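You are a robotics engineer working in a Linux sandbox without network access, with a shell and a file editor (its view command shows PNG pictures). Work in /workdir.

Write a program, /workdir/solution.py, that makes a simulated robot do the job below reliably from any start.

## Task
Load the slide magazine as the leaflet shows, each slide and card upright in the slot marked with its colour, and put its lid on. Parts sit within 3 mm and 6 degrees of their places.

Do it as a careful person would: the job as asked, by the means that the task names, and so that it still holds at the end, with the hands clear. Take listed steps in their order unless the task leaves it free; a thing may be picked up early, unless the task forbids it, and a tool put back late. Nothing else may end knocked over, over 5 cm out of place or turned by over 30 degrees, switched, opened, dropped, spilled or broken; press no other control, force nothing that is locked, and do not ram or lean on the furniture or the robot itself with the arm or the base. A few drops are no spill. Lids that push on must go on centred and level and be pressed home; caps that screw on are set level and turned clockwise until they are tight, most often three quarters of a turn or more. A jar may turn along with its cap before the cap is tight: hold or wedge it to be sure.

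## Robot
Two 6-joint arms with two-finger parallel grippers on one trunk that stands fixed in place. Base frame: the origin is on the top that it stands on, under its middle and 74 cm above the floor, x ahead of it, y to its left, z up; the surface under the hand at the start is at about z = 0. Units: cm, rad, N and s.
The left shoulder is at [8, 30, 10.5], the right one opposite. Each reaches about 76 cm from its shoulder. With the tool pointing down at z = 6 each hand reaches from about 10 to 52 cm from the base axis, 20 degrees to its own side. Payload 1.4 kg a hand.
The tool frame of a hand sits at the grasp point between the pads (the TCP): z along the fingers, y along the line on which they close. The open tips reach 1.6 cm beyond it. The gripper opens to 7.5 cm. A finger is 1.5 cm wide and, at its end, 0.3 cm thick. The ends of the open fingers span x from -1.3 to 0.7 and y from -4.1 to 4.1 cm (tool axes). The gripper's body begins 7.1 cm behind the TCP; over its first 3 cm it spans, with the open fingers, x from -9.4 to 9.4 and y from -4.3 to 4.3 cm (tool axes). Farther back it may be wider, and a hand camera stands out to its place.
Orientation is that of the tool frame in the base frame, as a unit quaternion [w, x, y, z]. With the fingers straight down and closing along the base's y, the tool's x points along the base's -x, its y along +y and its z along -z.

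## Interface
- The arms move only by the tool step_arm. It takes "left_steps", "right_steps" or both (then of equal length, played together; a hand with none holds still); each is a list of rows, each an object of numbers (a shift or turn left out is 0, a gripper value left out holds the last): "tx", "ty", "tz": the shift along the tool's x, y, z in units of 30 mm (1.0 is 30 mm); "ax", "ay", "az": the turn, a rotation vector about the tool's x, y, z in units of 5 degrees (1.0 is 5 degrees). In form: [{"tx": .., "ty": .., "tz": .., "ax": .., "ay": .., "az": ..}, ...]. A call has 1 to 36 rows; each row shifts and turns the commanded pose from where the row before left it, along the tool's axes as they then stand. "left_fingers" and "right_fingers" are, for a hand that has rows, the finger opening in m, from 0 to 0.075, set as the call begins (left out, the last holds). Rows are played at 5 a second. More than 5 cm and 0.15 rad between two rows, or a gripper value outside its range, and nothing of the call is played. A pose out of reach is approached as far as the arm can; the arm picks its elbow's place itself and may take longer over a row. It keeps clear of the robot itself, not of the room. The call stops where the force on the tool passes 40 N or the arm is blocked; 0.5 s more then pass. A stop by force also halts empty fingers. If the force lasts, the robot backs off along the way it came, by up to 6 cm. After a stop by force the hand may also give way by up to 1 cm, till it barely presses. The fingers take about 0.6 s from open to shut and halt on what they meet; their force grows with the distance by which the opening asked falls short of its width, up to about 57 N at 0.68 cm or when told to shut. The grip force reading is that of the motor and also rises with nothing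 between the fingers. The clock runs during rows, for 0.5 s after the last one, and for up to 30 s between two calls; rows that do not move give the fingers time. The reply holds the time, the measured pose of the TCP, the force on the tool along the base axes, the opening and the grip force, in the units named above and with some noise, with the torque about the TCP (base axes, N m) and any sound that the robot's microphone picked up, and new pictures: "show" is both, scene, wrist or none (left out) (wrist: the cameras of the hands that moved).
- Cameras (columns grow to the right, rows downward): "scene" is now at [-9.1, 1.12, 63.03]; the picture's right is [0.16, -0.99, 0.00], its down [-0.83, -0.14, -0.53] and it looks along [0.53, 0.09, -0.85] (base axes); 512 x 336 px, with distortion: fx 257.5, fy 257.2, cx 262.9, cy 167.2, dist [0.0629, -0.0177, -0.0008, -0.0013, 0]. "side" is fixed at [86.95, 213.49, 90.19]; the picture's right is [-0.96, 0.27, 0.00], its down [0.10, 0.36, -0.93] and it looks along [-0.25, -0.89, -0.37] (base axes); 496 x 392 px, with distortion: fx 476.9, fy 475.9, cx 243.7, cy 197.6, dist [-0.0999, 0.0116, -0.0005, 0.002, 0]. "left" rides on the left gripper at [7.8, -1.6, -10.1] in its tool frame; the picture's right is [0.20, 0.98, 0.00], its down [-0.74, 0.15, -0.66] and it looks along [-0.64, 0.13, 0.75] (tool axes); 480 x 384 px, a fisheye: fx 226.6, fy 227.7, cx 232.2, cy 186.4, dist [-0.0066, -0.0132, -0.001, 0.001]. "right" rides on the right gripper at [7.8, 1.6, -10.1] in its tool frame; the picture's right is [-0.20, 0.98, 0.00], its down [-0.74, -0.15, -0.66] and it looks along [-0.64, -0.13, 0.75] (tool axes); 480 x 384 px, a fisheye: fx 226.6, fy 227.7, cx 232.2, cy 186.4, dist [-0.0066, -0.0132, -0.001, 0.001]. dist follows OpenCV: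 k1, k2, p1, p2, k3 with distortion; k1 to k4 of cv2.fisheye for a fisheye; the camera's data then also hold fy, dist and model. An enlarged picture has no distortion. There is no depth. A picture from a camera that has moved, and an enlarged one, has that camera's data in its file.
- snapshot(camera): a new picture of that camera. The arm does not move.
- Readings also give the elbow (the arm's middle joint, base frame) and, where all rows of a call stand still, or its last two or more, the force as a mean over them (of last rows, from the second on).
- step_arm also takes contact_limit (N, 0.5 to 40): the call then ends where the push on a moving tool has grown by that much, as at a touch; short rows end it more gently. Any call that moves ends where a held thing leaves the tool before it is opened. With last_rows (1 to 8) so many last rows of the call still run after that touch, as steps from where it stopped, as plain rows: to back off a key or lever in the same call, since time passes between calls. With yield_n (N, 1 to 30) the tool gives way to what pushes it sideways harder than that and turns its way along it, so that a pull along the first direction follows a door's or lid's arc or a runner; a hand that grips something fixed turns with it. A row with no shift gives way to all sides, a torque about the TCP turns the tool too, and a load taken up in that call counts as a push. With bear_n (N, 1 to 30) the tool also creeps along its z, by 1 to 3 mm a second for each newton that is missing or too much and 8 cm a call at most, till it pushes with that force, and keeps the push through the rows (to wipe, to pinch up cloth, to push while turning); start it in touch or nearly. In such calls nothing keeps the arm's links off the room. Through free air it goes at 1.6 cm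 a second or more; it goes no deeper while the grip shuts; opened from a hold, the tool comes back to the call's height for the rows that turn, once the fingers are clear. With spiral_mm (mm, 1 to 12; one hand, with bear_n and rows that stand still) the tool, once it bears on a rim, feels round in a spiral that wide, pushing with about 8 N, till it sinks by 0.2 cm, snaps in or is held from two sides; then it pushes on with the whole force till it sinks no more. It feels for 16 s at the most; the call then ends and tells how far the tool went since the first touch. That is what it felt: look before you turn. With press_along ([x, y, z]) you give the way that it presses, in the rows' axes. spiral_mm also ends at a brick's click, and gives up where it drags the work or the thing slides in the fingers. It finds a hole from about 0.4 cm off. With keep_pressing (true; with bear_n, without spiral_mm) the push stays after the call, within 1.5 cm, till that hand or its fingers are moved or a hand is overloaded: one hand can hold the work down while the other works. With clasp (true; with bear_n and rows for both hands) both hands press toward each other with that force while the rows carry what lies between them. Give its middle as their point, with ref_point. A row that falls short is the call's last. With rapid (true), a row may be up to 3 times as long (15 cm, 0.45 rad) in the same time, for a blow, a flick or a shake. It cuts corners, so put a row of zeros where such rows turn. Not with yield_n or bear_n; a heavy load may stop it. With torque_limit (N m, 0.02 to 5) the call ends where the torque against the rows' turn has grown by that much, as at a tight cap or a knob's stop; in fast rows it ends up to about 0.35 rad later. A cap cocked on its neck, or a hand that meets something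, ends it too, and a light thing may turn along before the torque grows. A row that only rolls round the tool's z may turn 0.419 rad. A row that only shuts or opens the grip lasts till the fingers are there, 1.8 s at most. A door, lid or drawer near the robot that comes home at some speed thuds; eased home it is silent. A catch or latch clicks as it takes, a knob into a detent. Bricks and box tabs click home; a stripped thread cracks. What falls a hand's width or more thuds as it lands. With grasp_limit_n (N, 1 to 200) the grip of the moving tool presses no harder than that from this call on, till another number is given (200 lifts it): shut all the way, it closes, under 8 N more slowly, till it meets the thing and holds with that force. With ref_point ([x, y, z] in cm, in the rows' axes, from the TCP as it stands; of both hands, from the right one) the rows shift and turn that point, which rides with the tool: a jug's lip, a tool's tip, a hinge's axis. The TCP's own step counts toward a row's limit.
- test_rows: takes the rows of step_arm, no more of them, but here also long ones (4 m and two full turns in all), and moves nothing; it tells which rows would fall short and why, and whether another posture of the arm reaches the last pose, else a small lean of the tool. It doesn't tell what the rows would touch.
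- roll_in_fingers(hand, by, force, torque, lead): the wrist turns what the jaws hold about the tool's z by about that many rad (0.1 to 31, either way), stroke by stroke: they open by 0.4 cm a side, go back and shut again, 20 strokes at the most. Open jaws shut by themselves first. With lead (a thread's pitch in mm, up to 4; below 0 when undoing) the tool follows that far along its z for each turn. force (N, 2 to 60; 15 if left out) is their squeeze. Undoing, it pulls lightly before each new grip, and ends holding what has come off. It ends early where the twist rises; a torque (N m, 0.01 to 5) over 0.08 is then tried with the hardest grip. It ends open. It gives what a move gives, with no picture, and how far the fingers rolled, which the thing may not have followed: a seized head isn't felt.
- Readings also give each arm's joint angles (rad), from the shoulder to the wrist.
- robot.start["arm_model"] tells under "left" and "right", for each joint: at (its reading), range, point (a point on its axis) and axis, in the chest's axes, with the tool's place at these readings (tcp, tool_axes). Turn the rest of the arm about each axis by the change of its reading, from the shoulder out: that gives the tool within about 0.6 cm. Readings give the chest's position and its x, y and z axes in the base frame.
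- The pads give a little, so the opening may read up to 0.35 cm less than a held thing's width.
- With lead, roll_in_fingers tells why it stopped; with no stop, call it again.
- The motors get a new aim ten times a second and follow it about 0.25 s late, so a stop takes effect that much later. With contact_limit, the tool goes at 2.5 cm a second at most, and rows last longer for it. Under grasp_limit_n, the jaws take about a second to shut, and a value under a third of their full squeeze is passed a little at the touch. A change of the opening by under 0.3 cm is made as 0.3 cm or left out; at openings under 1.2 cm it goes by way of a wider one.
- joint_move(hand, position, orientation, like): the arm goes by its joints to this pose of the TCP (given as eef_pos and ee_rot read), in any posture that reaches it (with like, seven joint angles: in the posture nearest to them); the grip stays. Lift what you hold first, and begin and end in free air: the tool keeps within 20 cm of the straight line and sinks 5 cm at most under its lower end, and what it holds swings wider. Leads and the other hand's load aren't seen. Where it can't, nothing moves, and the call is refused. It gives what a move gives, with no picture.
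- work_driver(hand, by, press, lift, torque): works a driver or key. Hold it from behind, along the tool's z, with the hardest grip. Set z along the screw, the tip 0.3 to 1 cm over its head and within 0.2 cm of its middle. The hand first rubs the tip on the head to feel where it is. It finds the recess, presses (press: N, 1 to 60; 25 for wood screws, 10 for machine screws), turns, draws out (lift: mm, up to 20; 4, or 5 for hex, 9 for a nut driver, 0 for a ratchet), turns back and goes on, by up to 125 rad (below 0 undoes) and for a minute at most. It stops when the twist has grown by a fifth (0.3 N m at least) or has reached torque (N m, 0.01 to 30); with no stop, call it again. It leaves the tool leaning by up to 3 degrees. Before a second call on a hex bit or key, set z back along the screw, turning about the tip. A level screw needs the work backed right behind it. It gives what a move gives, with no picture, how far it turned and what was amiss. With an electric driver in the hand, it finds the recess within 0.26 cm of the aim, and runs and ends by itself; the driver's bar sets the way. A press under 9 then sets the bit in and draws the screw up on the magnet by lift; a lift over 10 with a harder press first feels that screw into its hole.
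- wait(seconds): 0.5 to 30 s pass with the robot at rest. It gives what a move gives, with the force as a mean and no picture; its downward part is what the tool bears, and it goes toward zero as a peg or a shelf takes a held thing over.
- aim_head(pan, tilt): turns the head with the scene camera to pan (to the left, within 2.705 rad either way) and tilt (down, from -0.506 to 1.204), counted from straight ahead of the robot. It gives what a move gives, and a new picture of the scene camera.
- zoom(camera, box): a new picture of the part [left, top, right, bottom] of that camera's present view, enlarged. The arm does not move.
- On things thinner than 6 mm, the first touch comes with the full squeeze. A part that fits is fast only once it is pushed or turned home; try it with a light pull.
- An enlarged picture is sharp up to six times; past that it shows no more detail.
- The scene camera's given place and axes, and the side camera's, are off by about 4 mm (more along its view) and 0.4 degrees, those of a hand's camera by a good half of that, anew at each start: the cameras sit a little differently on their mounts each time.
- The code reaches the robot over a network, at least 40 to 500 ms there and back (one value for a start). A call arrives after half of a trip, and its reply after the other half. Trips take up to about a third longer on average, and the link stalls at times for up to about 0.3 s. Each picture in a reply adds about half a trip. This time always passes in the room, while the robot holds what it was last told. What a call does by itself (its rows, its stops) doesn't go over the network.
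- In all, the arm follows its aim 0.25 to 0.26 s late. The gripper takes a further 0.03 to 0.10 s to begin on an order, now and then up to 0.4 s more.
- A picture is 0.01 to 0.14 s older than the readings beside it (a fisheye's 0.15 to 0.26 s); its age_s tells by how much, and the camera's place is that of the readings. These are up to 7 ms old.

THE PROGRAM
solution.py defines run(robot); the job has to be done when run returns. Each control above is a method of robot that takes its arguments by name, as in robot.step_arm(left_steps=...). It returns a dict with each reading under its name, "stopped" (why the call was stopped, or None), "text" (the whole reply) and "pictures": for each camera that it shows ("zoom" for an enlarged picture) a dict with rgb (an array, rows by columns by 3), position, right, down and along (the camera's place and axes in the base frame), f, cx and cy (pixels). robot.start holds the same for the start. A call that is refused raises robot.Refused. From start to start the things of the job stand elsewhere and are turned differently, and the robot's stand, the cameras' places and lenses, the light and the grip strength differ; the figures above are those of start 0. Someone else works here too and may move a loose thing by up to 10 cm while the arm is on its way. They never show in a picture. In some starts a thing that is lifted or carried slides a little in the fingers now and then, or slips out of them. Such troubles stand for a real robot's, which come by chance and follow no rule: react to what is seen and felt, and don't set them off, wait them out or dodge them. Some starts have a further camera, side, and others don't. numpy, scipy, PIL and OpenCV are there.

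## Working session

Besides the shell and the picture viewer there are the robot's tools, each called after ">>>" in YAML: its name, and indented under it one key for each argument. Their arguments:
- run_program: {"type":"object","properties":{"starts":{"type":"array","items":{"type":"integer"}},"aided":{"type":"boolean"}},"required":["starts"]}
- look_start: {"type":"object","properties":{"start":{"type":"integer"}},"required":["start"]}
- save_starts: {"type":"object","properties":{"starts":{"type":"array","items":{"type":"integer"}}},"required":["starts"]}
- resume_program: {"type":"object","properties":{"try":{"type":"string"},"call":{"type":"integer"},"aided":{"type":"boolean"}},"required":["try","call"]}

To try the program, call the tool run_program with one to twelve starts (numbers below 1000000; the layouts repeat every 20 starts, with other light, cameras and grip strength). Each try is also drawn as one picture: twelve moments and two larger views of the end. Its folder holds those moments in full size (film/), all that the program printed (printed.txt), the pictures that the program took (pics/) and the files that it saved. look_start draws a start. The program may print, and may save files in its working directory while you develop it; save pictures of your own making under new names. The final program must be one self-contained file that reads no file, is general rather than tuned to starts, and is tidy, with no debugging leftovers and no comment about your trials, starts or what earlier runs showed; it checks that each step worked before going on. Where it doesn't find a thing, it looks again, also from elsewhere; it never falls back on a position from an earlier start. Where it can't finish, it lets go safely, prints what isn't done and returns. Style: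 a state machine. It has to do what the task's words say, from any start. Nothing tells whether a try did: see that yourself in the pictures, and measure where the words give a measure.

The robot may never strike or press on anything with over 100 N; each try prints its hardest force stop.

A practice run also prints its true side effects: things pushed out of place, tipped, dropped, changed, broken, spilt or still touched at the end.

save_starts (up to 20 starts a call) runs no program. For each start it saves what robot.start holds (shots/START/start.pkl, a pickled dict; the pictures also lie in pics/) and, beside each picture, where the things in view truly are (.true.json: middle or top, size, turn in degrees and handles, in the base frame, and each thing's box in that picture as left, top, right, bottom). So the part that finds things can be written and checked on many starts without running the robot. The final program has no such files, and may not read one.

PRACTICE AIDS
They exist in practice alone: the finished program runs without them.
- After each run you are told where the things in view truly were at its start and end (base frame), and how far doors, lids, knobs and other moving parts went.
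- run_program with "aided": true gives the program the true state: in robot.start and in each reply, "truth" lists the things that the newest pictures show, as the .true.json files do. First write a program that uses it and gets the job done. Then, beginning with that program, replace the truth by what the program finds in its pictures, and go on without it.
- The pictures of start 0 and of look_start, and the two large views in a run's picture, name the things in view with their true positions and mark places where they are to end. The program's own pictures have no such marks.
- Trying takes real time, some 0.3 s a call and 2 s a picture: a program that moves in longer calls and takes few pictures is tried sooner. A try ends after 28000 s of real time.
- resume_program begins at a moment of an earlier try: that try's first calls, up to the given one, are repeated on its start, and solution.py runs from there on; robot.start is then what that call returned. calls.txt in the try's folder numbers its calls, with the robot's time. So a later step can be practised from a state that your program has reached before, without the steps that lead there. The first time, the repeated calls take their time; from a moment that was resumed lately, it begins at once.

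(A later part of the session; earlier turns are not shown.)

```bash
cd /workdir/dev; for s in 6800 6904 7115; do echo == $s; grep -E "DROP|RESULT|FOUND|SCAN|OFFER|SET_DOWN|TAP|PRINT" ../runs/044_start$s/log.txt | grep -v -E "practice drop|no way there" | sed 's/  */ /g; s/\[ /[/g; s/the commanded.*//; s/ [0-9]*s\]/]/; s/ taker=.*//; s/PRINT Trouble: //' | cut -c1-175; done
```

```text
== 6800
[41] DROP brown [1.1 -0.3 8.2] [41.1 14. 12.3]
[56] RESULT brown OK 1 ([51.5, 17.8, 0.2], -73.0, 90)
[67] DROP grey [0.2 -1.5 7.2] [40. 16. 11.3]
[88] the grey slide isn't in its seat
[105] SCAN [41. 15.] 10 sure 0.42 [40.23 17.19 3.84 36.97 102.92 105.38]
[105] FOUND grey [40.2 17.2 3.8] up [0.64 0.77 0.02] n [-0.02 -0.02 1. ] None snap [0. 0.] truth ([39.1, 17.2, 3.9], 141.0, 88)
[114] the fingers missed the grey slide
[134] SCAN [40. 17.] 10 sure 0.43 [40.15 16.25 3.87 41.72 101.33 100.59]
[134] FOUND grey [40.1 16.3 3.9] up [0.71 0.71 -0.01] n [0. 0.01 1. ] None snap [0. 0.] truth ([39.1, 16.1, 3.8], 136.0, 90)
[148] the fingers missed the grey slide
[167] SCAN [40. 16.] 10 sure 0.42 [40.39 15.99 3.9 41.96 101.58 100.48]
[167] FOUND grey [40.4 16. 3.9] up [0.71 0.71 -0.01] n [0.01 0.01 1. ] None snap [0. 0.] truth ([39.3, 15.9, 3.8], 136.0, 90)
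[176] the fingers missed the grey slide
[195] SCAN [40. 16.] 10 sure 0.43 [40.38 16.01 3.89 41.68 101.53 100.75]
[195] FOUND grey [40.4 16. 3.9] up [0.7 0.71 -0.01] n [0.01 0.01 1. ] None snap [0. 0.] truth ([39.2, 15.9, 3.8], 136.0, 90)
[205] the fingers missed the grey slide
[226] SCAN [40. 16.] 10 sure 0.44 [40.2 15.84 3.95 42.8 100.28 97.45]
[226] FOUND grey [40.2 15.8 4. ] up [0.74 0.67 -0.02] n [-0. 0.03 1. ] None snap [0. 0.] truth ([39.1, 15.8, 3.9], 133.0, 91)
[237] OFFER right grey op=4.93
[275] RESULT grey OK 7 ([40.0, 15.0, 4.1], -134.0, 0)
[275] RESULT pink FAILED ([51.6, 24.9, 4.5], -151.0, 0)
[289] DROP green [0.3 -2.4 7. ] [38.3 17.9 11.1]
[306] SCAN [38. 18.] 10 sure 0.56 [33.1 21.29 3.88 73.38 -62.76 -64.01]
[306] FOUND green [33.1 21.3 3.9] up [-0.99 -0.14 0. ] n [0. -0.01 1. ] None snap [0. 0.] truth ([31.9, 21.3, 4.0], -81.0, 90)
[314] OFFER left green op=4.93
[362] RESULT green OK 2 ([38.9, 16.2, 4.1], 45.0, 0)
[375] DROP purple [-1.8 -0.2 7.4] [40. 18.4 11.4]
[387] the purple slide stands beside its seat
[421] RESULT purple OK 2 ([34.3, 13.1, 1.8], -46.0, 133)
[433] DROP orange [0.8 -2.1 6.6] [37.2 18.2 10.7]
[450] SCAN [37. 18.] 10 sure 0.39 [42.31 23.94 1.08 55.03 111.28 76.5 ]
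[460] SCAN [42. 24.] 7 sure 0.34 [42.27 23.94 1.13 55.36 111.47 76.45]
[460] FOUND orange [42.3 23.9 1.1] up [0.79 0.52 -0.32] n [0.23 0.24 0.94] None snap [0. 0.] truth ([41.1, 24.0, 1.1], -55.0, 109)
[469] OFFER left orange op=4.93
[522] RESULT orange OK 2 ([37.7, 17.2, 4.1], -134.0, 0)
[535] DROP card [-0.7 2.2 7.5] [40.2 16.8 11.6]
[553] SCAN [40. 17.] 11 sure 0.07 [38.79 22.25 2.31 47.3 115.6 88.83]
[563] SCAN [39. 22.] 7 sure 0.07 [34.05 22.85 2.56 51.76 -125.33 -78.33]
[575] SCAN [57. 17.] 11 sure 0.06 [42.91 9.33 3.6 -3.94 37.87 -23.91]
[587] SCAN [49. 2.] 11 sure 0.02 [42.62 0.44 1.24 59.4 25.53 41.79]
[600] SCAN [32. 2.] 11 sure 0.05 [35.2 7.76 4.47 -165.63 -65.85 2.66]
[614] SCAN [23. 17.] 11 sure 0.07 [31.54 23.23 2.6 104.19 41.96 33.98]
[627] SCAN [32. 23.] 7 sure 0.06 [41.46 25.46 2.33 38.74 85.19 112.7 ]
[638] SCAN [32. 32.] 11 sure 0.07 [34.72 20.62 3.03 36.18 -80.62 -114.44]
[650] SCAN [35. 21.] 7 sure 0.06 [40.26 20.17 1.79 41.55 105.53 97.21]
[665] SCAN [49. 32.] 11 sure 0.07 [60.29 35.88 3.34 -1.07 -0.05 -151.93]
[678] SCAN [60. 36.] 7 sure 0.15 [60.32 35.85 3.32 0.53 -0.55 -152.1 ]
[678] FOUND card [60.2 35.8 3.3] up [0. -0. 1.] n [0.47 -0.88 -0. ] rack snap [0.12 0.01] truth ([58.9, 36.5, 3.8], -151.0, 0)
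[704] RESULT card OK 1 ([37.2, 17.8, 4.6], -135.0, 0)
[715] DROP black [-0.1 -1.5 6.3] [36.7 19.1 10.4]
[727] RESULT black OK 1 ([36.3, 18.7, 4.9], -112.0, 48)
[737] DROP teal [-0. -1.3 6.6] [36.2 19.6 10.7]
[756] the teal slide isn't in its seat
[772] SCAN [37. 19.] 10 sure 0.13 [37.37 18.43 4.9 2.7 50.71 53.13]
[785] SCAN [37. 18.] 7 sure 0.17 [37.37 18.4 4.82 2.52 49.18 53.17]
[785] FOUND teal [37.4 18.4 4.8] up [0.66 0.31 0.68] n [-0.68 0.62 0.38] None snap [0. 0.] truth ([43.8, 39.8, 2.5], 159.0, 90)
[810] RESULT teal OK 2 ([43.8, 39.8, 2.5], 159.0, 90)
[825] DROP red [-0.1 -2.3 7.3] [34.8 21. 11.4]
[844] SCAN [35. 21.] 10 sure 0.56 [37.06 32.21 0.08 33.13 108.34 107.93]
[857] SCAN [37. 32.] 7 sure 0.55 [37.05 32.19 0.11 32.24 107.73 107.99]
[857] FOUND red [37.1 32.2 0.2] up [0.56 0.83 -0. ] n [0. 0. 1.] None snap [0.07 0.01] truth ([35.7, 32.5, 0.2], 147.0, 90)
[886] RESULT red OK 1 ([35.4, 19.5, 4.1], 46.0, 0)
[897] DROP white [0.2 -1.1 7.5] [34.9 20.6 11.6]
[907] the white slide stands beside its seat
[913] the white slide can't be brought to its place
[929] SCAN [37. 19.] 10 sure 0.16 [34.55 20.89 4.4 102.95 98.69 89.33]
[939] SCAN [35. 21.] 7 sure 0.13 [34.51 20.99 4.06 107.64 93.92 94.53]
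[939] FOUND white [34.5 20.9 4.4] up [0.76 0.49 -0.42] n [0.6 -0.3 0.74] None snap [0. 0.] truth ([33.4, 21.1, 4.5], -73.0, 116)
[952] OFFER right white op=0.22
[1000] RESULT white OK 4 ([34.9, 20.1, 4.1], 46.0, 0)
[1010] DROP blue [-0.3 -0.7 6.9] [35.1 21. 11. ]
[1020] the blue slide stands beside its seat
[1026] the blue slide can't be brought to its place
[1040] SCAN [36. 20.] 10 sure 0.44 [30.59 25.28 1.16 64.68 -94.23 -61.24]
[1053] SCAN [31. 25.] 7 sure 0.44 [30.59 25.24 1.16 -93.62 -64.53 61.1 ]
[1053] FOUND blue [30.6 25.3 1.2] up [-0.95 0.18 -0.27] n [-0.23 0.23 0.95] None snap [0. 0.] truth ([29.4, 25.5, 1.2], 77.0, 105)
[1063] OFFER right blue op=4.93
[1105] RESULT blue OK 4 ([34.3, 20.6, 4.1], -134.0, 0)
[1115] DROP yellow [1.2 0.2 7.3] [34.1 19.9 11.4]
[1128] the yellow slide stands beside its seat
[1134] the yellow slide can't be brought to its place
[1153] SCAN [35. 20.] 10 sure 0.05 [47.6 19.29 3.31 72.14 -52.64 -59.54]
[1168] SCAN [51. 20.] 10 sure 0.23 [52.6 17.26 0.17 76.77 -56.76 -57.72]
[1182] SCAN [53. 17.] 7 sure 0.24 [52.58 17.26 0.18 76.8 -56.93 -57.56]
[1182] FOUND yellow [52.6 17.3 0.1] up [-0.96 -0.28 0. ] n [0. -0. 1.] None snap [0.03 0.01] truth ([45.6, 34.5, 2.5], 51.0, 0)
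[1190] OFFER left yellow op=4.9
[1232] RESULT yellow OK 4 ([45.6, 34.5, 2.5], 51.0, 0)
[1235] the card isn't where it was
[1243] the card isn't where it was
[1261] SCAN [60. 36.] 11 sure 0.04 [66.59 31.92 4.36 172.54 43.18 1.27]
[1271] SCAN [69. 21.] 11 sure 0.03 [60.84 19.25 1.65 55.88 17.33 42. ]
[1281] SCAN [52. 21.] 11 sure 0.11 [57.44 26.85 4.16 -174.13 -45.09 0.99]
[1291] SCAN [57. 27.] 7 sure 0.04 [63.25 30. 4.48 172.27 42.08 1.42]
[1306] SCAN [43. 36.] 11 sure 0.03 [55.18 53.14 3.67 -89.57 26.72 139.29]
[1316] SCAN [52. 51.] 11 sure 0.04 [51.81 67.07 3.49 131.93 17.42 -86.89]
[1326] SCAN [69. 51.] 11 sure 0.04 [62.2 39.61 1.74 107.1 28.45 18.65]
[1326] FOUND card [57.5 26.8 4.5] up [-0. 0. -1.] n [0.47 -0.88 -0. ] rack snap [0.32 0.02] truth ([38.4, 16.1, 5.3], 61.0, 57)
[1330] the card isn't where it was
[1350] SCAN [57. 27.] 11 sure 0.04 [66.75 31.62 4.36 173.38 43.64 0.17]
[1365] SCAN [74. 27.] 11 sure 0.02 [70.4 33.96 4.48 170.72 43.14 -0.2 ]
[1377] SCAN [66. 12.] 11 sure 0.03 [69. 23.5 2.09 127.51 -5.92 4.99]
[1391] SCAN [49. 12.] 11 sure 0.04 [48.4 22.07 4.79 171.65 42.94 -0.69]
[1403] SCAN [40. 27.] 11 sure 0.08 [40.61 24.4 3.43 2.35 -65.18 32.4 ]
[1413] SCAN [41. 24.] 7 sure 0.10 [51.14 19.73 4.18 61.62 16.32 68.84]
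[1423] SCAN [49. 41.] 11 sure 0.04 [43.5 43.26 0.17 88.09 -20.67 -23.41]
[1439] SCAN [66. 41.] 11 sure 0.05 [71.11 38.97 1.33 106.23 -63.64 -37.56]
[1439] FOUND card [51.1 19.7 4.2] up [0.69 -0.52 0.51] n [-0.61 -0.03 0.79] None snap [0. 0.] truth ([38.4, 16.1, 5.3], 61.0, 57)
[1439] RESULT card FAILED ([38.4, 16.1, 5.3], 61.0, 57)
== 6904
[39] DROP brown [-0.7 -1.7 7.4] [31.9 -22.5 11.4]
[52] RESULT brown OK 1 ([32.2, -24.5, 4.0], 19.0, 90)
[63] DROP grey [4.8 -1.3 6.6] [36.3 -26.1 10.7]
[82] SCAN [36. -26.] 10 sure 0.20 [31.98 -24.23 3.99 88.55 14.58 15.38]
[95] SCAN [32. -24.] 7 sure 0.21 [32.03 -24.2 3.88 89.19 15.05 14.84]
[95] FOUND grey [32. -24.2 3.9] up [0.33 -0.95 -0. ] n [0. -0. 1.] None snap [0. 0.] truth ([51.1, -37.6, 2.5], 140.0, 0)
[120] RESULT grey OK 1 ([51.1, -37.6, 2.5], 140.0, 0)
[130] DROP pink [-0. -2.1 7.1] [31.4 -24.4 11.2]
[149] SCAN [31. -24.] 10 sure 0.21 [33.15 -22.26 4.09 0.08 0.96 143.24]
[159] SCAN [33. -22.] 7 sure 0.14 [33.12 -22.25 4.13 -0.21 0.07 142.38]
[159] FOUND pink [33.2 -22.3 4.1] up [0.01 0.01 1. ] n [-0.6 -0.8 0.01] None snap [0. 0.] truth ([48.6, -36.5, 0.4], -138.0, 90)
[184] RESULT pink OK 1 ([48.6, -36.5, 0.4], -138.0, 90)
[194] DROP green [0. -0.9 7.5] [31.6 -24.9 11.5]
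[209] the green slide stands beside its seat
[215] the green slide can't be brought to its place
[230] SCAN [33. -23.] 10 sure 0.26 [24.33 -34.37 1.13 39.27 77.99 114.59]
[242] SCAN [24. -34.] 7 sure 0.62 [24.36 -34.37 1.11 104.9 -43.13 -36.09]
[242] FOUND green [24.4 -34.4 1.1] up [-0.71 -0.61 -0.35] n [-0.21 -0.29 0.93] None snap [0. 0.] truth ([24.6, -34.6, 1.2], 132.0, 110)
[250] OFFER right green op=4.97
[304] RESULT green OK 4 ([32.4, -23.8, 4.1], -37.0, 0)
[315] DROP purple [-1. -1.5 7.5] [30. -24.7 11.6]
[334] the purple slide isn't in its seat
[350] SCAN [32. -24.] 10 sure 0.61 [31.52 -25.33 5.39 100.38 -9.71 62.13]
[350] FOUND purple [31.5 -25.3 5.4] up [0.58 -0.81 -0.07] n [-0.56 -0.47 0.68] None snap [0. 0.] truth ([31.7, -25.5, 5.4], -148.0, 94)
[360] OFFER right purple op=5.02
[361] the right arm was stopped: stopped in row 8 (right hand): the held thing left the tool; 
[377] SCAN [30. -17.] 10 sure 0.57 [31.71 -10.23 0.67 93.26 -7.13 -21.34]
[387] SCAN [32. -10.] 7 sure 0.63 [31.74 -10.16 0.56 92.55 -7.8 -20.94]
[387] FOUND purple [31.7 -10.2 0.6] up [-0.31 -0.95 -0.04] n [0.13 -0.08 0.99] None snap [0. 0.] truth ([31.8, -10.3, 0.6], -18.0, 93)
[398] OFFER left purple op=4.91
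[431] RESULT purple OK 5 ([32.0, -24.4, 4.1], -37.0, 0)
[437] the right arm was stopped: stopped in row 8 (right hand): the held thing left the tool; 
[453] SCAN [7. 5.] 10 sure 0.40 [9.97 6.53 2.17 26.31 75.48 124.51]
[453] FOUND orange [10. 6.5 2.2] up [0.55 0.7 0.46] n [-0.28 -0.37 0.89] None snap [0. 0.] truth ([10.0, 6.3, 2.0], -37.0, 64)
[467] OFFER left orange op=4.93
[488] DROP orange [-1.8 -2.9 7.2] [27.9 -26.5 11.3]
[506] SCAN [28. -26.] 10 sure 0.34 [28.86 -28.27 3.03 61.33 -119.65 -76.78]
[506] FOUND orange [28.9 -28.3 3. ] up [-0.7 0.56 -0.44] n [-0.37 0.23 0.9 ] None snap [0. 0.] truth ([29.2, -28.4, 2.9], 53.0, 63)
[514] the fingers missed the orange slide
[531] SCAN [29. -28.] 10 sure 0.36 [28.9 -28.62 2.93 58.19 -122.76 -72.14]
[531] FOUND orange [28.9 -28.6 2.9] up [-0.69 0.54 -0.48] n [-0.37 0.31 0.88] None snap [0. 0.] truth ([29.1, -28.6, 2.9], 53.0, 62)
[541] the fingers missed the orange slide
[558] SCAN [29. -29.] 10 sure 0.36 [28.81 -28.48 3. 54.03 -119.22 -74.46]
[558] FOUND orange [28.8 -28.5 3. ] up [-0.72 0.56 -0.41] n [-0.29 0.3 0.91] None snap [0. 0.] truth ([29.1, -28.6, 2.9], 53.0, 62)
[566] the fingers missed the orange slide
[568] the right arm was stopped: stopped in row 4 (right hand): the held thing left the tool; 
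[589] SCAN [29. -28.] 10 sure 0.35 [28.84 -28.45 2.94 62.88 -123.53 -71.42]
[589] FOUND orange [28.8 -28.4 2.9] up [-0.68 0.53 -0.51] n [-0.42 0.29 0.86] None snap [0. 0.] truth ([29.1, -28.6, 2.9], 53.0, 63)
[593] the orange slide isn't where it was
[614] SCAN [29. -29.] 10 sure 0.36 [28.78 -28.49 2.99 55.1 -121.11 -73.03]
[614] FOUND orange [28.8 -28.5 3. ] up [-0.71 0.55 -0.45] n [-0.32 0.32 0.89] None snap [0. 0.] truth ([29.1, -28.6, 2.9], 53.0, 63)
[620] the fingers missed the orange slide
[622] the right arm was stopped: stopped in row 4 (right hand): the held thing left the tool; 
[643] SCAN [29. -28.] 10 sure 0.35 [28.85 -28.48 2.94 56.22 26.3 48.78]
[643] FOUND orange [28.9 -28.5 2.9] up [0.68 -0.53 0.5 ] n [-0.41 0.28 0.87] None snap [0. 0.] truth ([29.1, -28.6, 2.9], 53.0, 63)
[643] RESULT orange FAILED ([29.1, -28.6, 2.9], 53.0, 63)
== 7115
[39] DROP brown [0.2 -0.3 7. ] [42.7 12. 11.1]
[58] the brown slide isn't in its seat
[75] SCAN [43. 13.] 10 sure 0.59 [43.15 14.04 3.92 54.66 87.57 88.71]
[75] FOUND brown [43.2 14. 3.9] up [0.9 0.44 0.01] n [-0.01 -0.01 1. ] None snap [0. 0.] truth ([44.0, 13.2, 4.0], -64.0, 90)
[85] OFFER right brown op=4.92
[131] RESULT brown OK 3 ([43.4, 11.8, 4.1], 38.0, 0)
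[142] DROP grey [-1.5 2.3 7.5] [44.6 12.5 11.6]
[161] SCAN [45. 13.] 10 sure 0.19 [54.39 19.01 2.67 -55.77 166.36 -11.37]
[172] SCAN [54. 19.] 7 sure 0.30 [54.49 18.99 2.57 -53.98 171.39 -1.1 ]
[172] FOUND grey [54.5 19. 2.5] up [0. 0. -1.] n [-0.57 0.82 0. ] None snap [0.08 0.01] truth ([55.5, 18.0, 2.5], 35.0, 180)
[181] OFFER left grey op=0.22
[223] RESULT grey OK 2 ([42.8, 12.3, 4.1], 39.0, 0)
[237] DROP pink [-2.1 -5.4 8. ] [39. 19.2 12.1]
[254] SCAN [39. 19.] 10 sure 0.42 [29.05 15.37 0.07 84.73 -38.25 -37.92]
[266] SCAN [29. 15.] 7 sure 0.44 [29.08 15.38 0.06 84.55 -37.93 -38.11]
[266] FOUND pink [29.1 15.4 0.2] up [-0.75 -0.66 -0. ] n [-0. -0. 1.] None snap [0.09 0.01] truth ([30.1, 14.6, 0.2], 131.0, 90)
[276] OFFER right pink op=4.9
[279] the left arm is held up
[279] PRINT Not in place: pink slide, green slide, purple slide, orange slide, card, black slide, teal slide, red slide, white slide, blue slide, yellow slide, card, lid
```

```bash
cd /workdir/dev; ls; wc -l p[0-9]*.py; cat b.sh
```

```text
al.py
b.sh
c1.py
c2.py
c3.py
c4.py
c5.py
calib.py
col.py
col2.py
col3.py
col4.py
col5.py
col6.py
col7.py
col8.py
cp.py
dbg1.py
dd.py
devlog.py
drops.py
e1.py
e10.py
e11.py
e12.py
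e2.py
e3.py
e4.py
e5.py
e6.py
e7.py
e8.py
e9.py
ed.py
ev.py
ev2.py
ev3.py
ev4.py
eva.sh
evs.sh
f1.py
faces.py
fall.sh
feas.py
fuzz.py
fv.py
fv2.py
held.py
ho.py
k1.py
k2.py
k3.py
k4.py
k5.py
k6.py
kin0.py
lab.py
lib.py
lint.py
m1.py
m2.py
m3.py
m4.py
mT.pkl
magT.pkl
mall.sh
mock.py
mock0.py
mont.py
mv.py
neg.py
old_p3.txt
old_p4.txt
old_p9.txt
out.pkl
p0_head.py
p1_geom.py
p2_kin.py
p3_fit.py
p4_kit.py
p4b_fallen.py
p5_belief.py
p6_arm.py
p7_cell.py
p8_plan.py
p9_job.py
pl.py
pm.py
pv.py
reach.py
reach2.py
rf.py
rf2.py
rf3.py
same.py
sc.py
sh.py
sharp.py
show.sh
slips.py
sm.py
st1.py
st2.py
st3.py
stats.py
sv.py
t.py
t1.py
t2.py
t3.py
t4.py
t5.py
t6.py
truth.py
util.py
w2.py
wides.py
wl.py
wr.py
x1.py
x11.py
x12.py
x2.py
x3.py
x4.py
x5.py
x6.py
x7.py
x8.py
x9.py
    12 p0_head.py
   194 p1_geom.py
   104 p2_kin.py
   274 p3_fit.py
   178 p4_kit.py
   169 p4b_fallen.py
    80 p5_belief.py
   294 p6_arm.py
   261 p7_cell.py
   331 p8_plan.py
   370 p9_job.py
  2267 total
#!/bin/bash
cd /workdir/dev; cat p[0-9]*.py devlog.py "$@" > ../solution.py
```

```bash
cd /workdir/dev; sed -n 1,400p p9_job.py
```

```text
# ---------------------------------------------------------------- the job

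ASKEW = spread_of([0.15, 0.2, 0.6], [0, 5, 0])
LEANING = carried(spread_of([0.1, 0.15, 0.02], [5, 0.2, 2]), shift(0, 0, SLIDE[2]))
MOST_TROUBLES = 20


class Job(Cell):
    """Each state does one step, checks it, and returns the next state."""

    def __init__(self, robot):
        super().__init__(robot)
        self.lid, self.racks, self.parts, self.plan = None, [], [], None
        self.troubles, self.vain_searches, self.helping = 0, 0, None

    def run(self):
        state = self.start
        while state:
            try:
                state = state()
            except (Trouble, self.robot.Refused) as trouble:
                print("Trouble:", trouble)
                self.troubles += 1
                for arm in self.arms:
                    arm.in_step &= isinstance(trouble, Trouble)
                state = self.recover if self.troubles < MOST_TROUBLES + 3 else self.report

    # ---- looks

    def see_magazine(self, arm):
        self.belief.loosen(self.magazine, JOSTLED)
        picture = arm.picture(apply(self.magazine.T, grid([-5.2, 5.2], [-7, 7], [DECK])))
        if not self.see(arm, picture, self.magazine, 0.42, STANDING):
            raise Trouble("the magazine isn't where it was")

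    def see_held(self):
        plan, arm, part = self.plan, self.plan.arm, self.plan.part
        if not plan.holds():
            raise Trouble(f"the {part.title} has left the fingers")
        picture = arm.picture(part.surroundings(0.9))
        return self.see(arm, picture, part, 0.45, plan.grip.spread([0.35, 0, 0.35], [0, 5, 0]))

    def check_hold(self):
        """Makes sure that the part, as it now sits in the fingers, can still be seated."""
        plan = self.plan
        way = Way(self, plan.part, plan.arm, [plan.grip], plan)
        if not any(np.allclose(seat, plan.seat) and cost < np.inf for seat, cost in zip(way.seats, way.seating)):
            raise Trouble(f"the {plan.part.title} can't be seated as it is held")

    def see_part(self, margin):
        """Looks at the part to be taken, and at what it stands in; tells how far from its known place it was."""
        arm, part = self.plan.arm, self.plan.part
        base, before = part.holder or part, inv(arm.T) @ part.T
        self.belief.loosen(base, base.own(JOSTLED))
        picture = arm.picture(part.surroundings(margin))
        there = self.see(arm, picture, base, 0.35, base.own(STANDING))
        if part.holder:
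            there = self.see(arm, picture, part, 0.45 if there else 0.6)
        if not there:
            raise Trouble(f"the {part.title} isn't where it was")
        return apart(before, inv(arm.T) @ part.T)[0]

    def find(self, kind, name, shape, **options):
        self.things.append(kind(self.belief, name, shape, self.seek(name, shape, self.things, **options), STANDING))
        return self.things[-1]

    # ---- states

    def start(self):
        for arm in self.arms:
            arm.find_fingers()
        return self.survey

    def survey(self):
        """Finds the things on the table."""
        self.things, full = [], loaded(rack_shape(), [("slide", seat) for seat in SEATS])
        self.park(*self.arms)
        self.head.aim(0, 1.0)
        self.overview = self.head.wide
        self.leaflet = self.find(Thing, "leaflet", leaflet_shape(), margin=0)
        self.magazine = self.find(Thing, "magazine", magazine_shape())
        self.racks = [self.find(Thing, "rack", full) for _ in range(2)]
        self.lid = self.find(Lid, "lid", lid_shape(), yaw=25)
        self.things.remove(self.leaflet)
        return self.identify

    def identify(self):
        """Tells the slides apart by their colours, from one place after another while two might be mixed up."""
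        misfits = {(rack, k): [] for rack in self.racks for k in range(len(SEATS))}
        for viewer in self.lookouts():
            for rack in [rack for rack in self.racks if viewer.faces(rack.T)]:
                picture = viewer.picture(apply(rack.T, 1.15 * rack.shape.corners()))
                if self.see(viewer, picture, rack, 0.4):
                    hiding = self.hiding(viewer, [])
                    for k, seat in enumerate(SEATS):
                        misfits[rack, k] += colour_misfits(picture, inv(viewer.eye) @ rack.T @ seat, hiding)
            order, lead = sort_by_colour(misfits.values())
            if lead > 0.15:
                break
        if lead < 0.03:
            raise Trouble("the slides can't be told apart")
        places = [(SEATS[k], IN_GROOVE, rack) for rack, k in misfits]
        slides = [Slide(self.belief, k, *places[i]) for k, i in enumerate(order)]
        self.things, self.parts = self.things + slides, slides + [self.lid]
        for rack in self.racks:
            rack.shape = rack_shape()
        return self.choose

    def choose(self):
        """Plans for the next part in the leaflet's order."""
        part = next((part for part in self.parts if part.status != "done"), None)
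        held = any(arm.held for arm in self.arms)
        if not held and (not part or self.troubles >= MOST_TROUBLES):
            return self.finish
        if part.status == "placed":
            return self.inspect
        self.plan = best_plan(self, part, self.plan if held else None, self.troubles < MOST_TROUBLES)
        self.park(self.other(self.plan.arm))
        if not self.plan.arm.tuned and (self.plan.then or self.plan).base:
            return self.tune
        return self.offer if self.plan.in_air else self.carry if held else self.approach

    def tune(self):
        """Learns the errors of an arm's readings from views of the magazine."""
        plan = self.plan.then or self.plan
        arm, (more, opening) = plan.arm, (3, None) if plan.arm.held else (0, plan.grip.opening)
        for height, aside in ((7.5, -3), (6, 2)):
            q, room = arm.solve(arm.raised(plan.placing(more, aside), 4, height))
            if room > 0:
                self.travel(arm, q, opening)
                self.see_magazine(arm)
        self.plan.arm.tuned = True
        return self.choose

    def approach(self):
        plan, arm = self.plan, self.plan.arm
        self.travel(arm, arm.solve(plan.taking(3.3))[0], plan.grip.opening)
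        if plan.part.fallen:
            arm.distrust()
        if self.see_part(4.0) > 1.5:
            return self.choose
        arm.go(plan.taking(1.6), plan.taking())
        if self.see_part(1.8) > 1.0:
            raise Trouble(f"the {plan.part.title} has moved")
        return self.grasp

    def grasp(self):
        plan, arm, part = self.plan, self.plan.arm, self.plan.part
        arm.settle(plan.taking(), (0, 0, TIP), 0.15, 3)
        if plan.grip.lying:
            arm.dip((0, 0, TIP), 0.4 + arm.T[2, 3] - plan.taking()[2, 3])
        origin = part.local, IN_GROOVE if part.holder else part.own(STANDING), part.holder
        plan.close()
        part.origin = origin
        arm.go(shift(0, 0, 2) @ arm.T, arm.raised(arm.T, 2.5, part.rise(part.T)), speed=1.5)
        self.see_held()
        return self.choose if plan.seat is None else self.carry

    def offer(self):
        """Holds the part out to the other hand, which looks at it from a few sides."""
        plan, part, taking, taker = self.plan, self.plan.part, self.plan.then, self.plan.then.arm
        self.troubles += 1
        self.travel(plan.arm, plan.arm.solve(plan.placing())[0])
        self.see_held()
        plan.arm.distrust(200)
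        sights = 0
        for aside in (6, -6, 0):
            view = taking.taking() @ shift(y=aside) @ DRAWN_BACK
            if not aside or self.free(taker, view):
                self.travel(taker, taker.solve(view)[0], taking.grip.opening)
                taker.distrust()
                sights += self.see(taker, taker.picture(part.surroundings(2 + taker.doubt)), part, 0.5)
        if not sights:
            raise Trouble(f"the {taker.hand} hand doesn't see the {part.title}")
        return self.take_over

    def take_over(self):
        giving, plan = self.plan, self.plan.then
        arm, part, self.helping = plan.arm, plan.part, plan
        for back in (3, 0):
            arm.go(plan.taking() @ shift(z=-back))
            if not self.see(arm, arm.picture(part.surroundings(1.8)), part, 0.4):
                raise Trouble(f"the {arm.hand} hand doesn't see the {part.title}")
        arm.settle(plan.taking(), (0, 0, TIP), 0.15, 3)
        plan.close()
        self.plan, self.helping, giving.arm.held = plan, giving, None
        self.withdraw()
        self.see_held()
        return self.choose

    def withdraw(self):
        """Opens the hand that has been helping at a part, and draws it back."""
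        arm, opening, self.helping = self.helping.arm, self.helping.grip.opening, None
        arm.let_go(opening)
        arm.go(arm.T @ DRAWN_BACK)

    def carry(self):
        plan, arm, part = self.plan, self.plan.arm, self.plan.part
        over = plan.placing(0, part.descent[0][1] if plan.base else 0)
        self.travel(arm, arm.solve(arm.raised(over, part.clear, part.rise(over @ part.local)))[0])
        self.see_held()
        if not plan.base:
            return self.set_down
        before = inv(arm.T) @ self.magazine.T
        self.see_magazine(arm)
        return self.choose if apart(before, inv(arm.T) @ self.magazine.T)[0] > 1.5 else self.align

    def align(self):
        plan, arm, part = self.plan, self.plan.arm, self.plan.part
        self.check_hold()
        arm.go(*[plan.placing(*place) for place in part.descent], plan.hover())
        if plan.offset()[2] > part.mouth + 2:
            raise Trouble(f"the {part.title} has landed on the slides")
        self.see_held()
        self.see_magazine(arm)
        self.check_hold()
        arm.settle(plan.hover(), plan.foot(), 0.1)
        return self.insert

    def insert(self):
        """Lowers the part into the mouth of its seat; where it catches, lifts it for a fresh look."""
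        plan, arm, part = self.plan, self.plan.arm, self.plan.part
        plan.lower(part.free)
        self.see_held()
        self.see_magazine(arm)
        _, aside, height = plan.offset()
        if height < part.free + 0.45 and abs(aside) < 0.35:
            return self.press if part is self.lid else self.release
        plan.tries += 1
        if plan.tries == len(AIMS[0]):
            raise Trouble(f"the {part.title} doesn't go in")
        arm.go(shift(0, 0, part.clear - height) @ arm.T)
        if not arm.in_step:
            arm.sync()
        return self.align

    def press(self):
        for force in (4, 10, 18, 25, 10, 0):
            self.plan.arm.push(force)
        return self.release

    def release(self):
        plan, arm = self.plan, self.plan.arm
        plan.leave()
        arm.let_go(plan.grip.width + 0.6)
        arm.go(shift(0, 0, 2.8) @ arm.T, speed=1.5)
        return self.inspect

    def inspect(self):
        """Checks, from where the camera sees it aslant, that the part stands in its seat."""
        plan, arm, part = self.plan, self.plan.arm, self.plan.part
        above = plan.placing(2.8 + part.free)
        side = np.sign((inv(part.T) @ above @ arm.lens)[1, 3]) * part.T[:3, 1]
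        views = [shift(*aside * side) @ above for aside in (3, -6, 6, 0)]
        for view in [view for view in views if self.free(arm, view)] or [arm.T]:
            self.travel(arm, arm.solve(view)[0], plan.grip.width + 0.6)
            self.see_magazine(arm)
            if self.see(arm, arm.picture(part.surroundings(0.9)), part, 0.5, ASKEW):
                along, aside, height = (inv(plan.seat) @ part.local)[:3, 3]
                if max(abs(along), abs(aside), height) < 0.35:
                    part.status = "done"
                    return self.choose
                if max(abs(along), abs(aside)) < 0.5 and plan.taps < 2:
                    return self.tap
                part.status = "waiting"
                raise Trouble(f"the {part.title} stands beside its seat")
        part.status, part.lost = "waiting", part.T[:3, 3]
        raise Trouble(f"the {part.title} isn't in its seat")

    def tap(self):
        """Pushes a part that stands too high down with the shut fingertips."""
        plan, arm, part = self.plan, self.plan.arm, self.plan.part
        plan.taps += 1
        top = apply(part.T, part.shape.corners()[:, 2].max() * UP)
        R = plan.placing()[:3, :3]
        over = pose(R, top + 1.2 * UP - TIP * R[:, 2])
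        arm.go(shift(0, 0, 1) @ over, over, opening=0)
        arm.dip((0, 0, TIP), 1.2 + (inv(plan.seat) @ part.local)[2, 3])
        arm.push(part.seating_force)
        arm.go(shift(0, 0, 2.5) @ arm.T)
        plan.leave()
        return self.inspect

    def set_down(self):
        """Puts the part on the table."""
        plan, arm, part = self.plan, self.plan.arm, self.plan.part
        arm.go(plan.placing(3), plan.placing(1.2))
        plan.lower(-0.4)
        self.see_held()
        on_edge = plan.grip.width < 1
        part.put(levelled(part.T @ inv(plan.grip.stance)) @ plan.grip.stance, part.own(JOSTLED) + LEANING * on_edge)
        arm.let_go(plan.grip.width + 0.6)
        if plan.then and on_edge:
            self.plan = plan.then
            return self.tilt
        arm.go(shift(0, 0, 3) @ arm.T)
        return self.choose

    def tilt(self):
        """Tilts the hand to its next grip, while the slide stands between the fingers."""
        arm, part = self.plan.arm, self.plan.part
        arm.go(self.plan.taking())
        self.see(arm, arm.picture(part.surroundings(1.8)), part, 0.5)
        return self.grasp

    def recover(self):
        """Lifts the hand off the work and clears the view."""
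        if not self.plan:
            return self.survey if self.troubles < 3 else self.report
        plan, arm, part = self.plan, self.plan.arm, self.plan.part
        if self.helping:
            self.helping.arm.sync()
            self.withdraw()
        arm.sync()
        if arm.held and not plan.holds():
            arm.held = None
            if plan.base and np.linalg.norm(plan.offset()[:2]) < 2:
                plan.leave()
            else:
                part.lost = part.T[:3, 3]
                part.put(*part.origin)
        part.hitches += 1
        if part.status == "waiting" and not arm.held:
            part.failed.append(plan)
            self.belief.loosen(part, 4 * IN_GROOVE)
            if part.lost is None and (not part.holder or len(part.failed) > 1):
                part.lost = part.T[:3, 3]
        if not arm.held and arm.opening < plan.grip.width + 0.4:
            arm.let_go(plan.grip.width + 0.6)
        rise = part.rise(part.T) if arm.held else CRUISE + TIP - arm.T[2, 3]
        if rise > 0:
            arm.go(arm.raised(arm.T, 1, rise + 0.6))
        self.park(*self.arms)
        return self.search

    def search(self):
        """Checks the things that stand on the table, and finds those again that have been moved."""
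        part = self.plan.part
        standing = [thing for thing in self.things if not thing.holder and thing is not part]
        for thing in standing:
            shape = self.outline(thing)[0]
            if not self.see(self.head, self.head.picture(apply(thing.T, 1.2 * shape.corners())), thing, 0.4, STANDING):
                others = [other for other in standing if other is not thing]
                thing.put(self.seek(thing.name, shape, others, yaw=15), STANDING)
        return self.choose if part.lost is None else self.retrieve

    def retrieve(self):
        """Finds a part that has fallen, or that isn't where it was."""
        part = self.plan.part
        T = self.seek_lost(part)
        if T is None:
            print(f"The {part.title} isn't in sight.")
            self.vain_searches += 1
        else:
            self.lay(part, T)
        part.lost, part.fallen = None, True
        return self.choose if self.vain_searches < 2 else self.finish

    def finish(self):
        self.park(*self.arms)
        return self.report

    def report(self):
        missing = [part.title for part in self.parts if part.status != "done"] if self.parts else ["all the parts"]
        print("Not in place: " + ", ".join(missing) if missing else "The magazine is loaded and its lid is on.")


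def run(robot):
    Job(robot).run()
```

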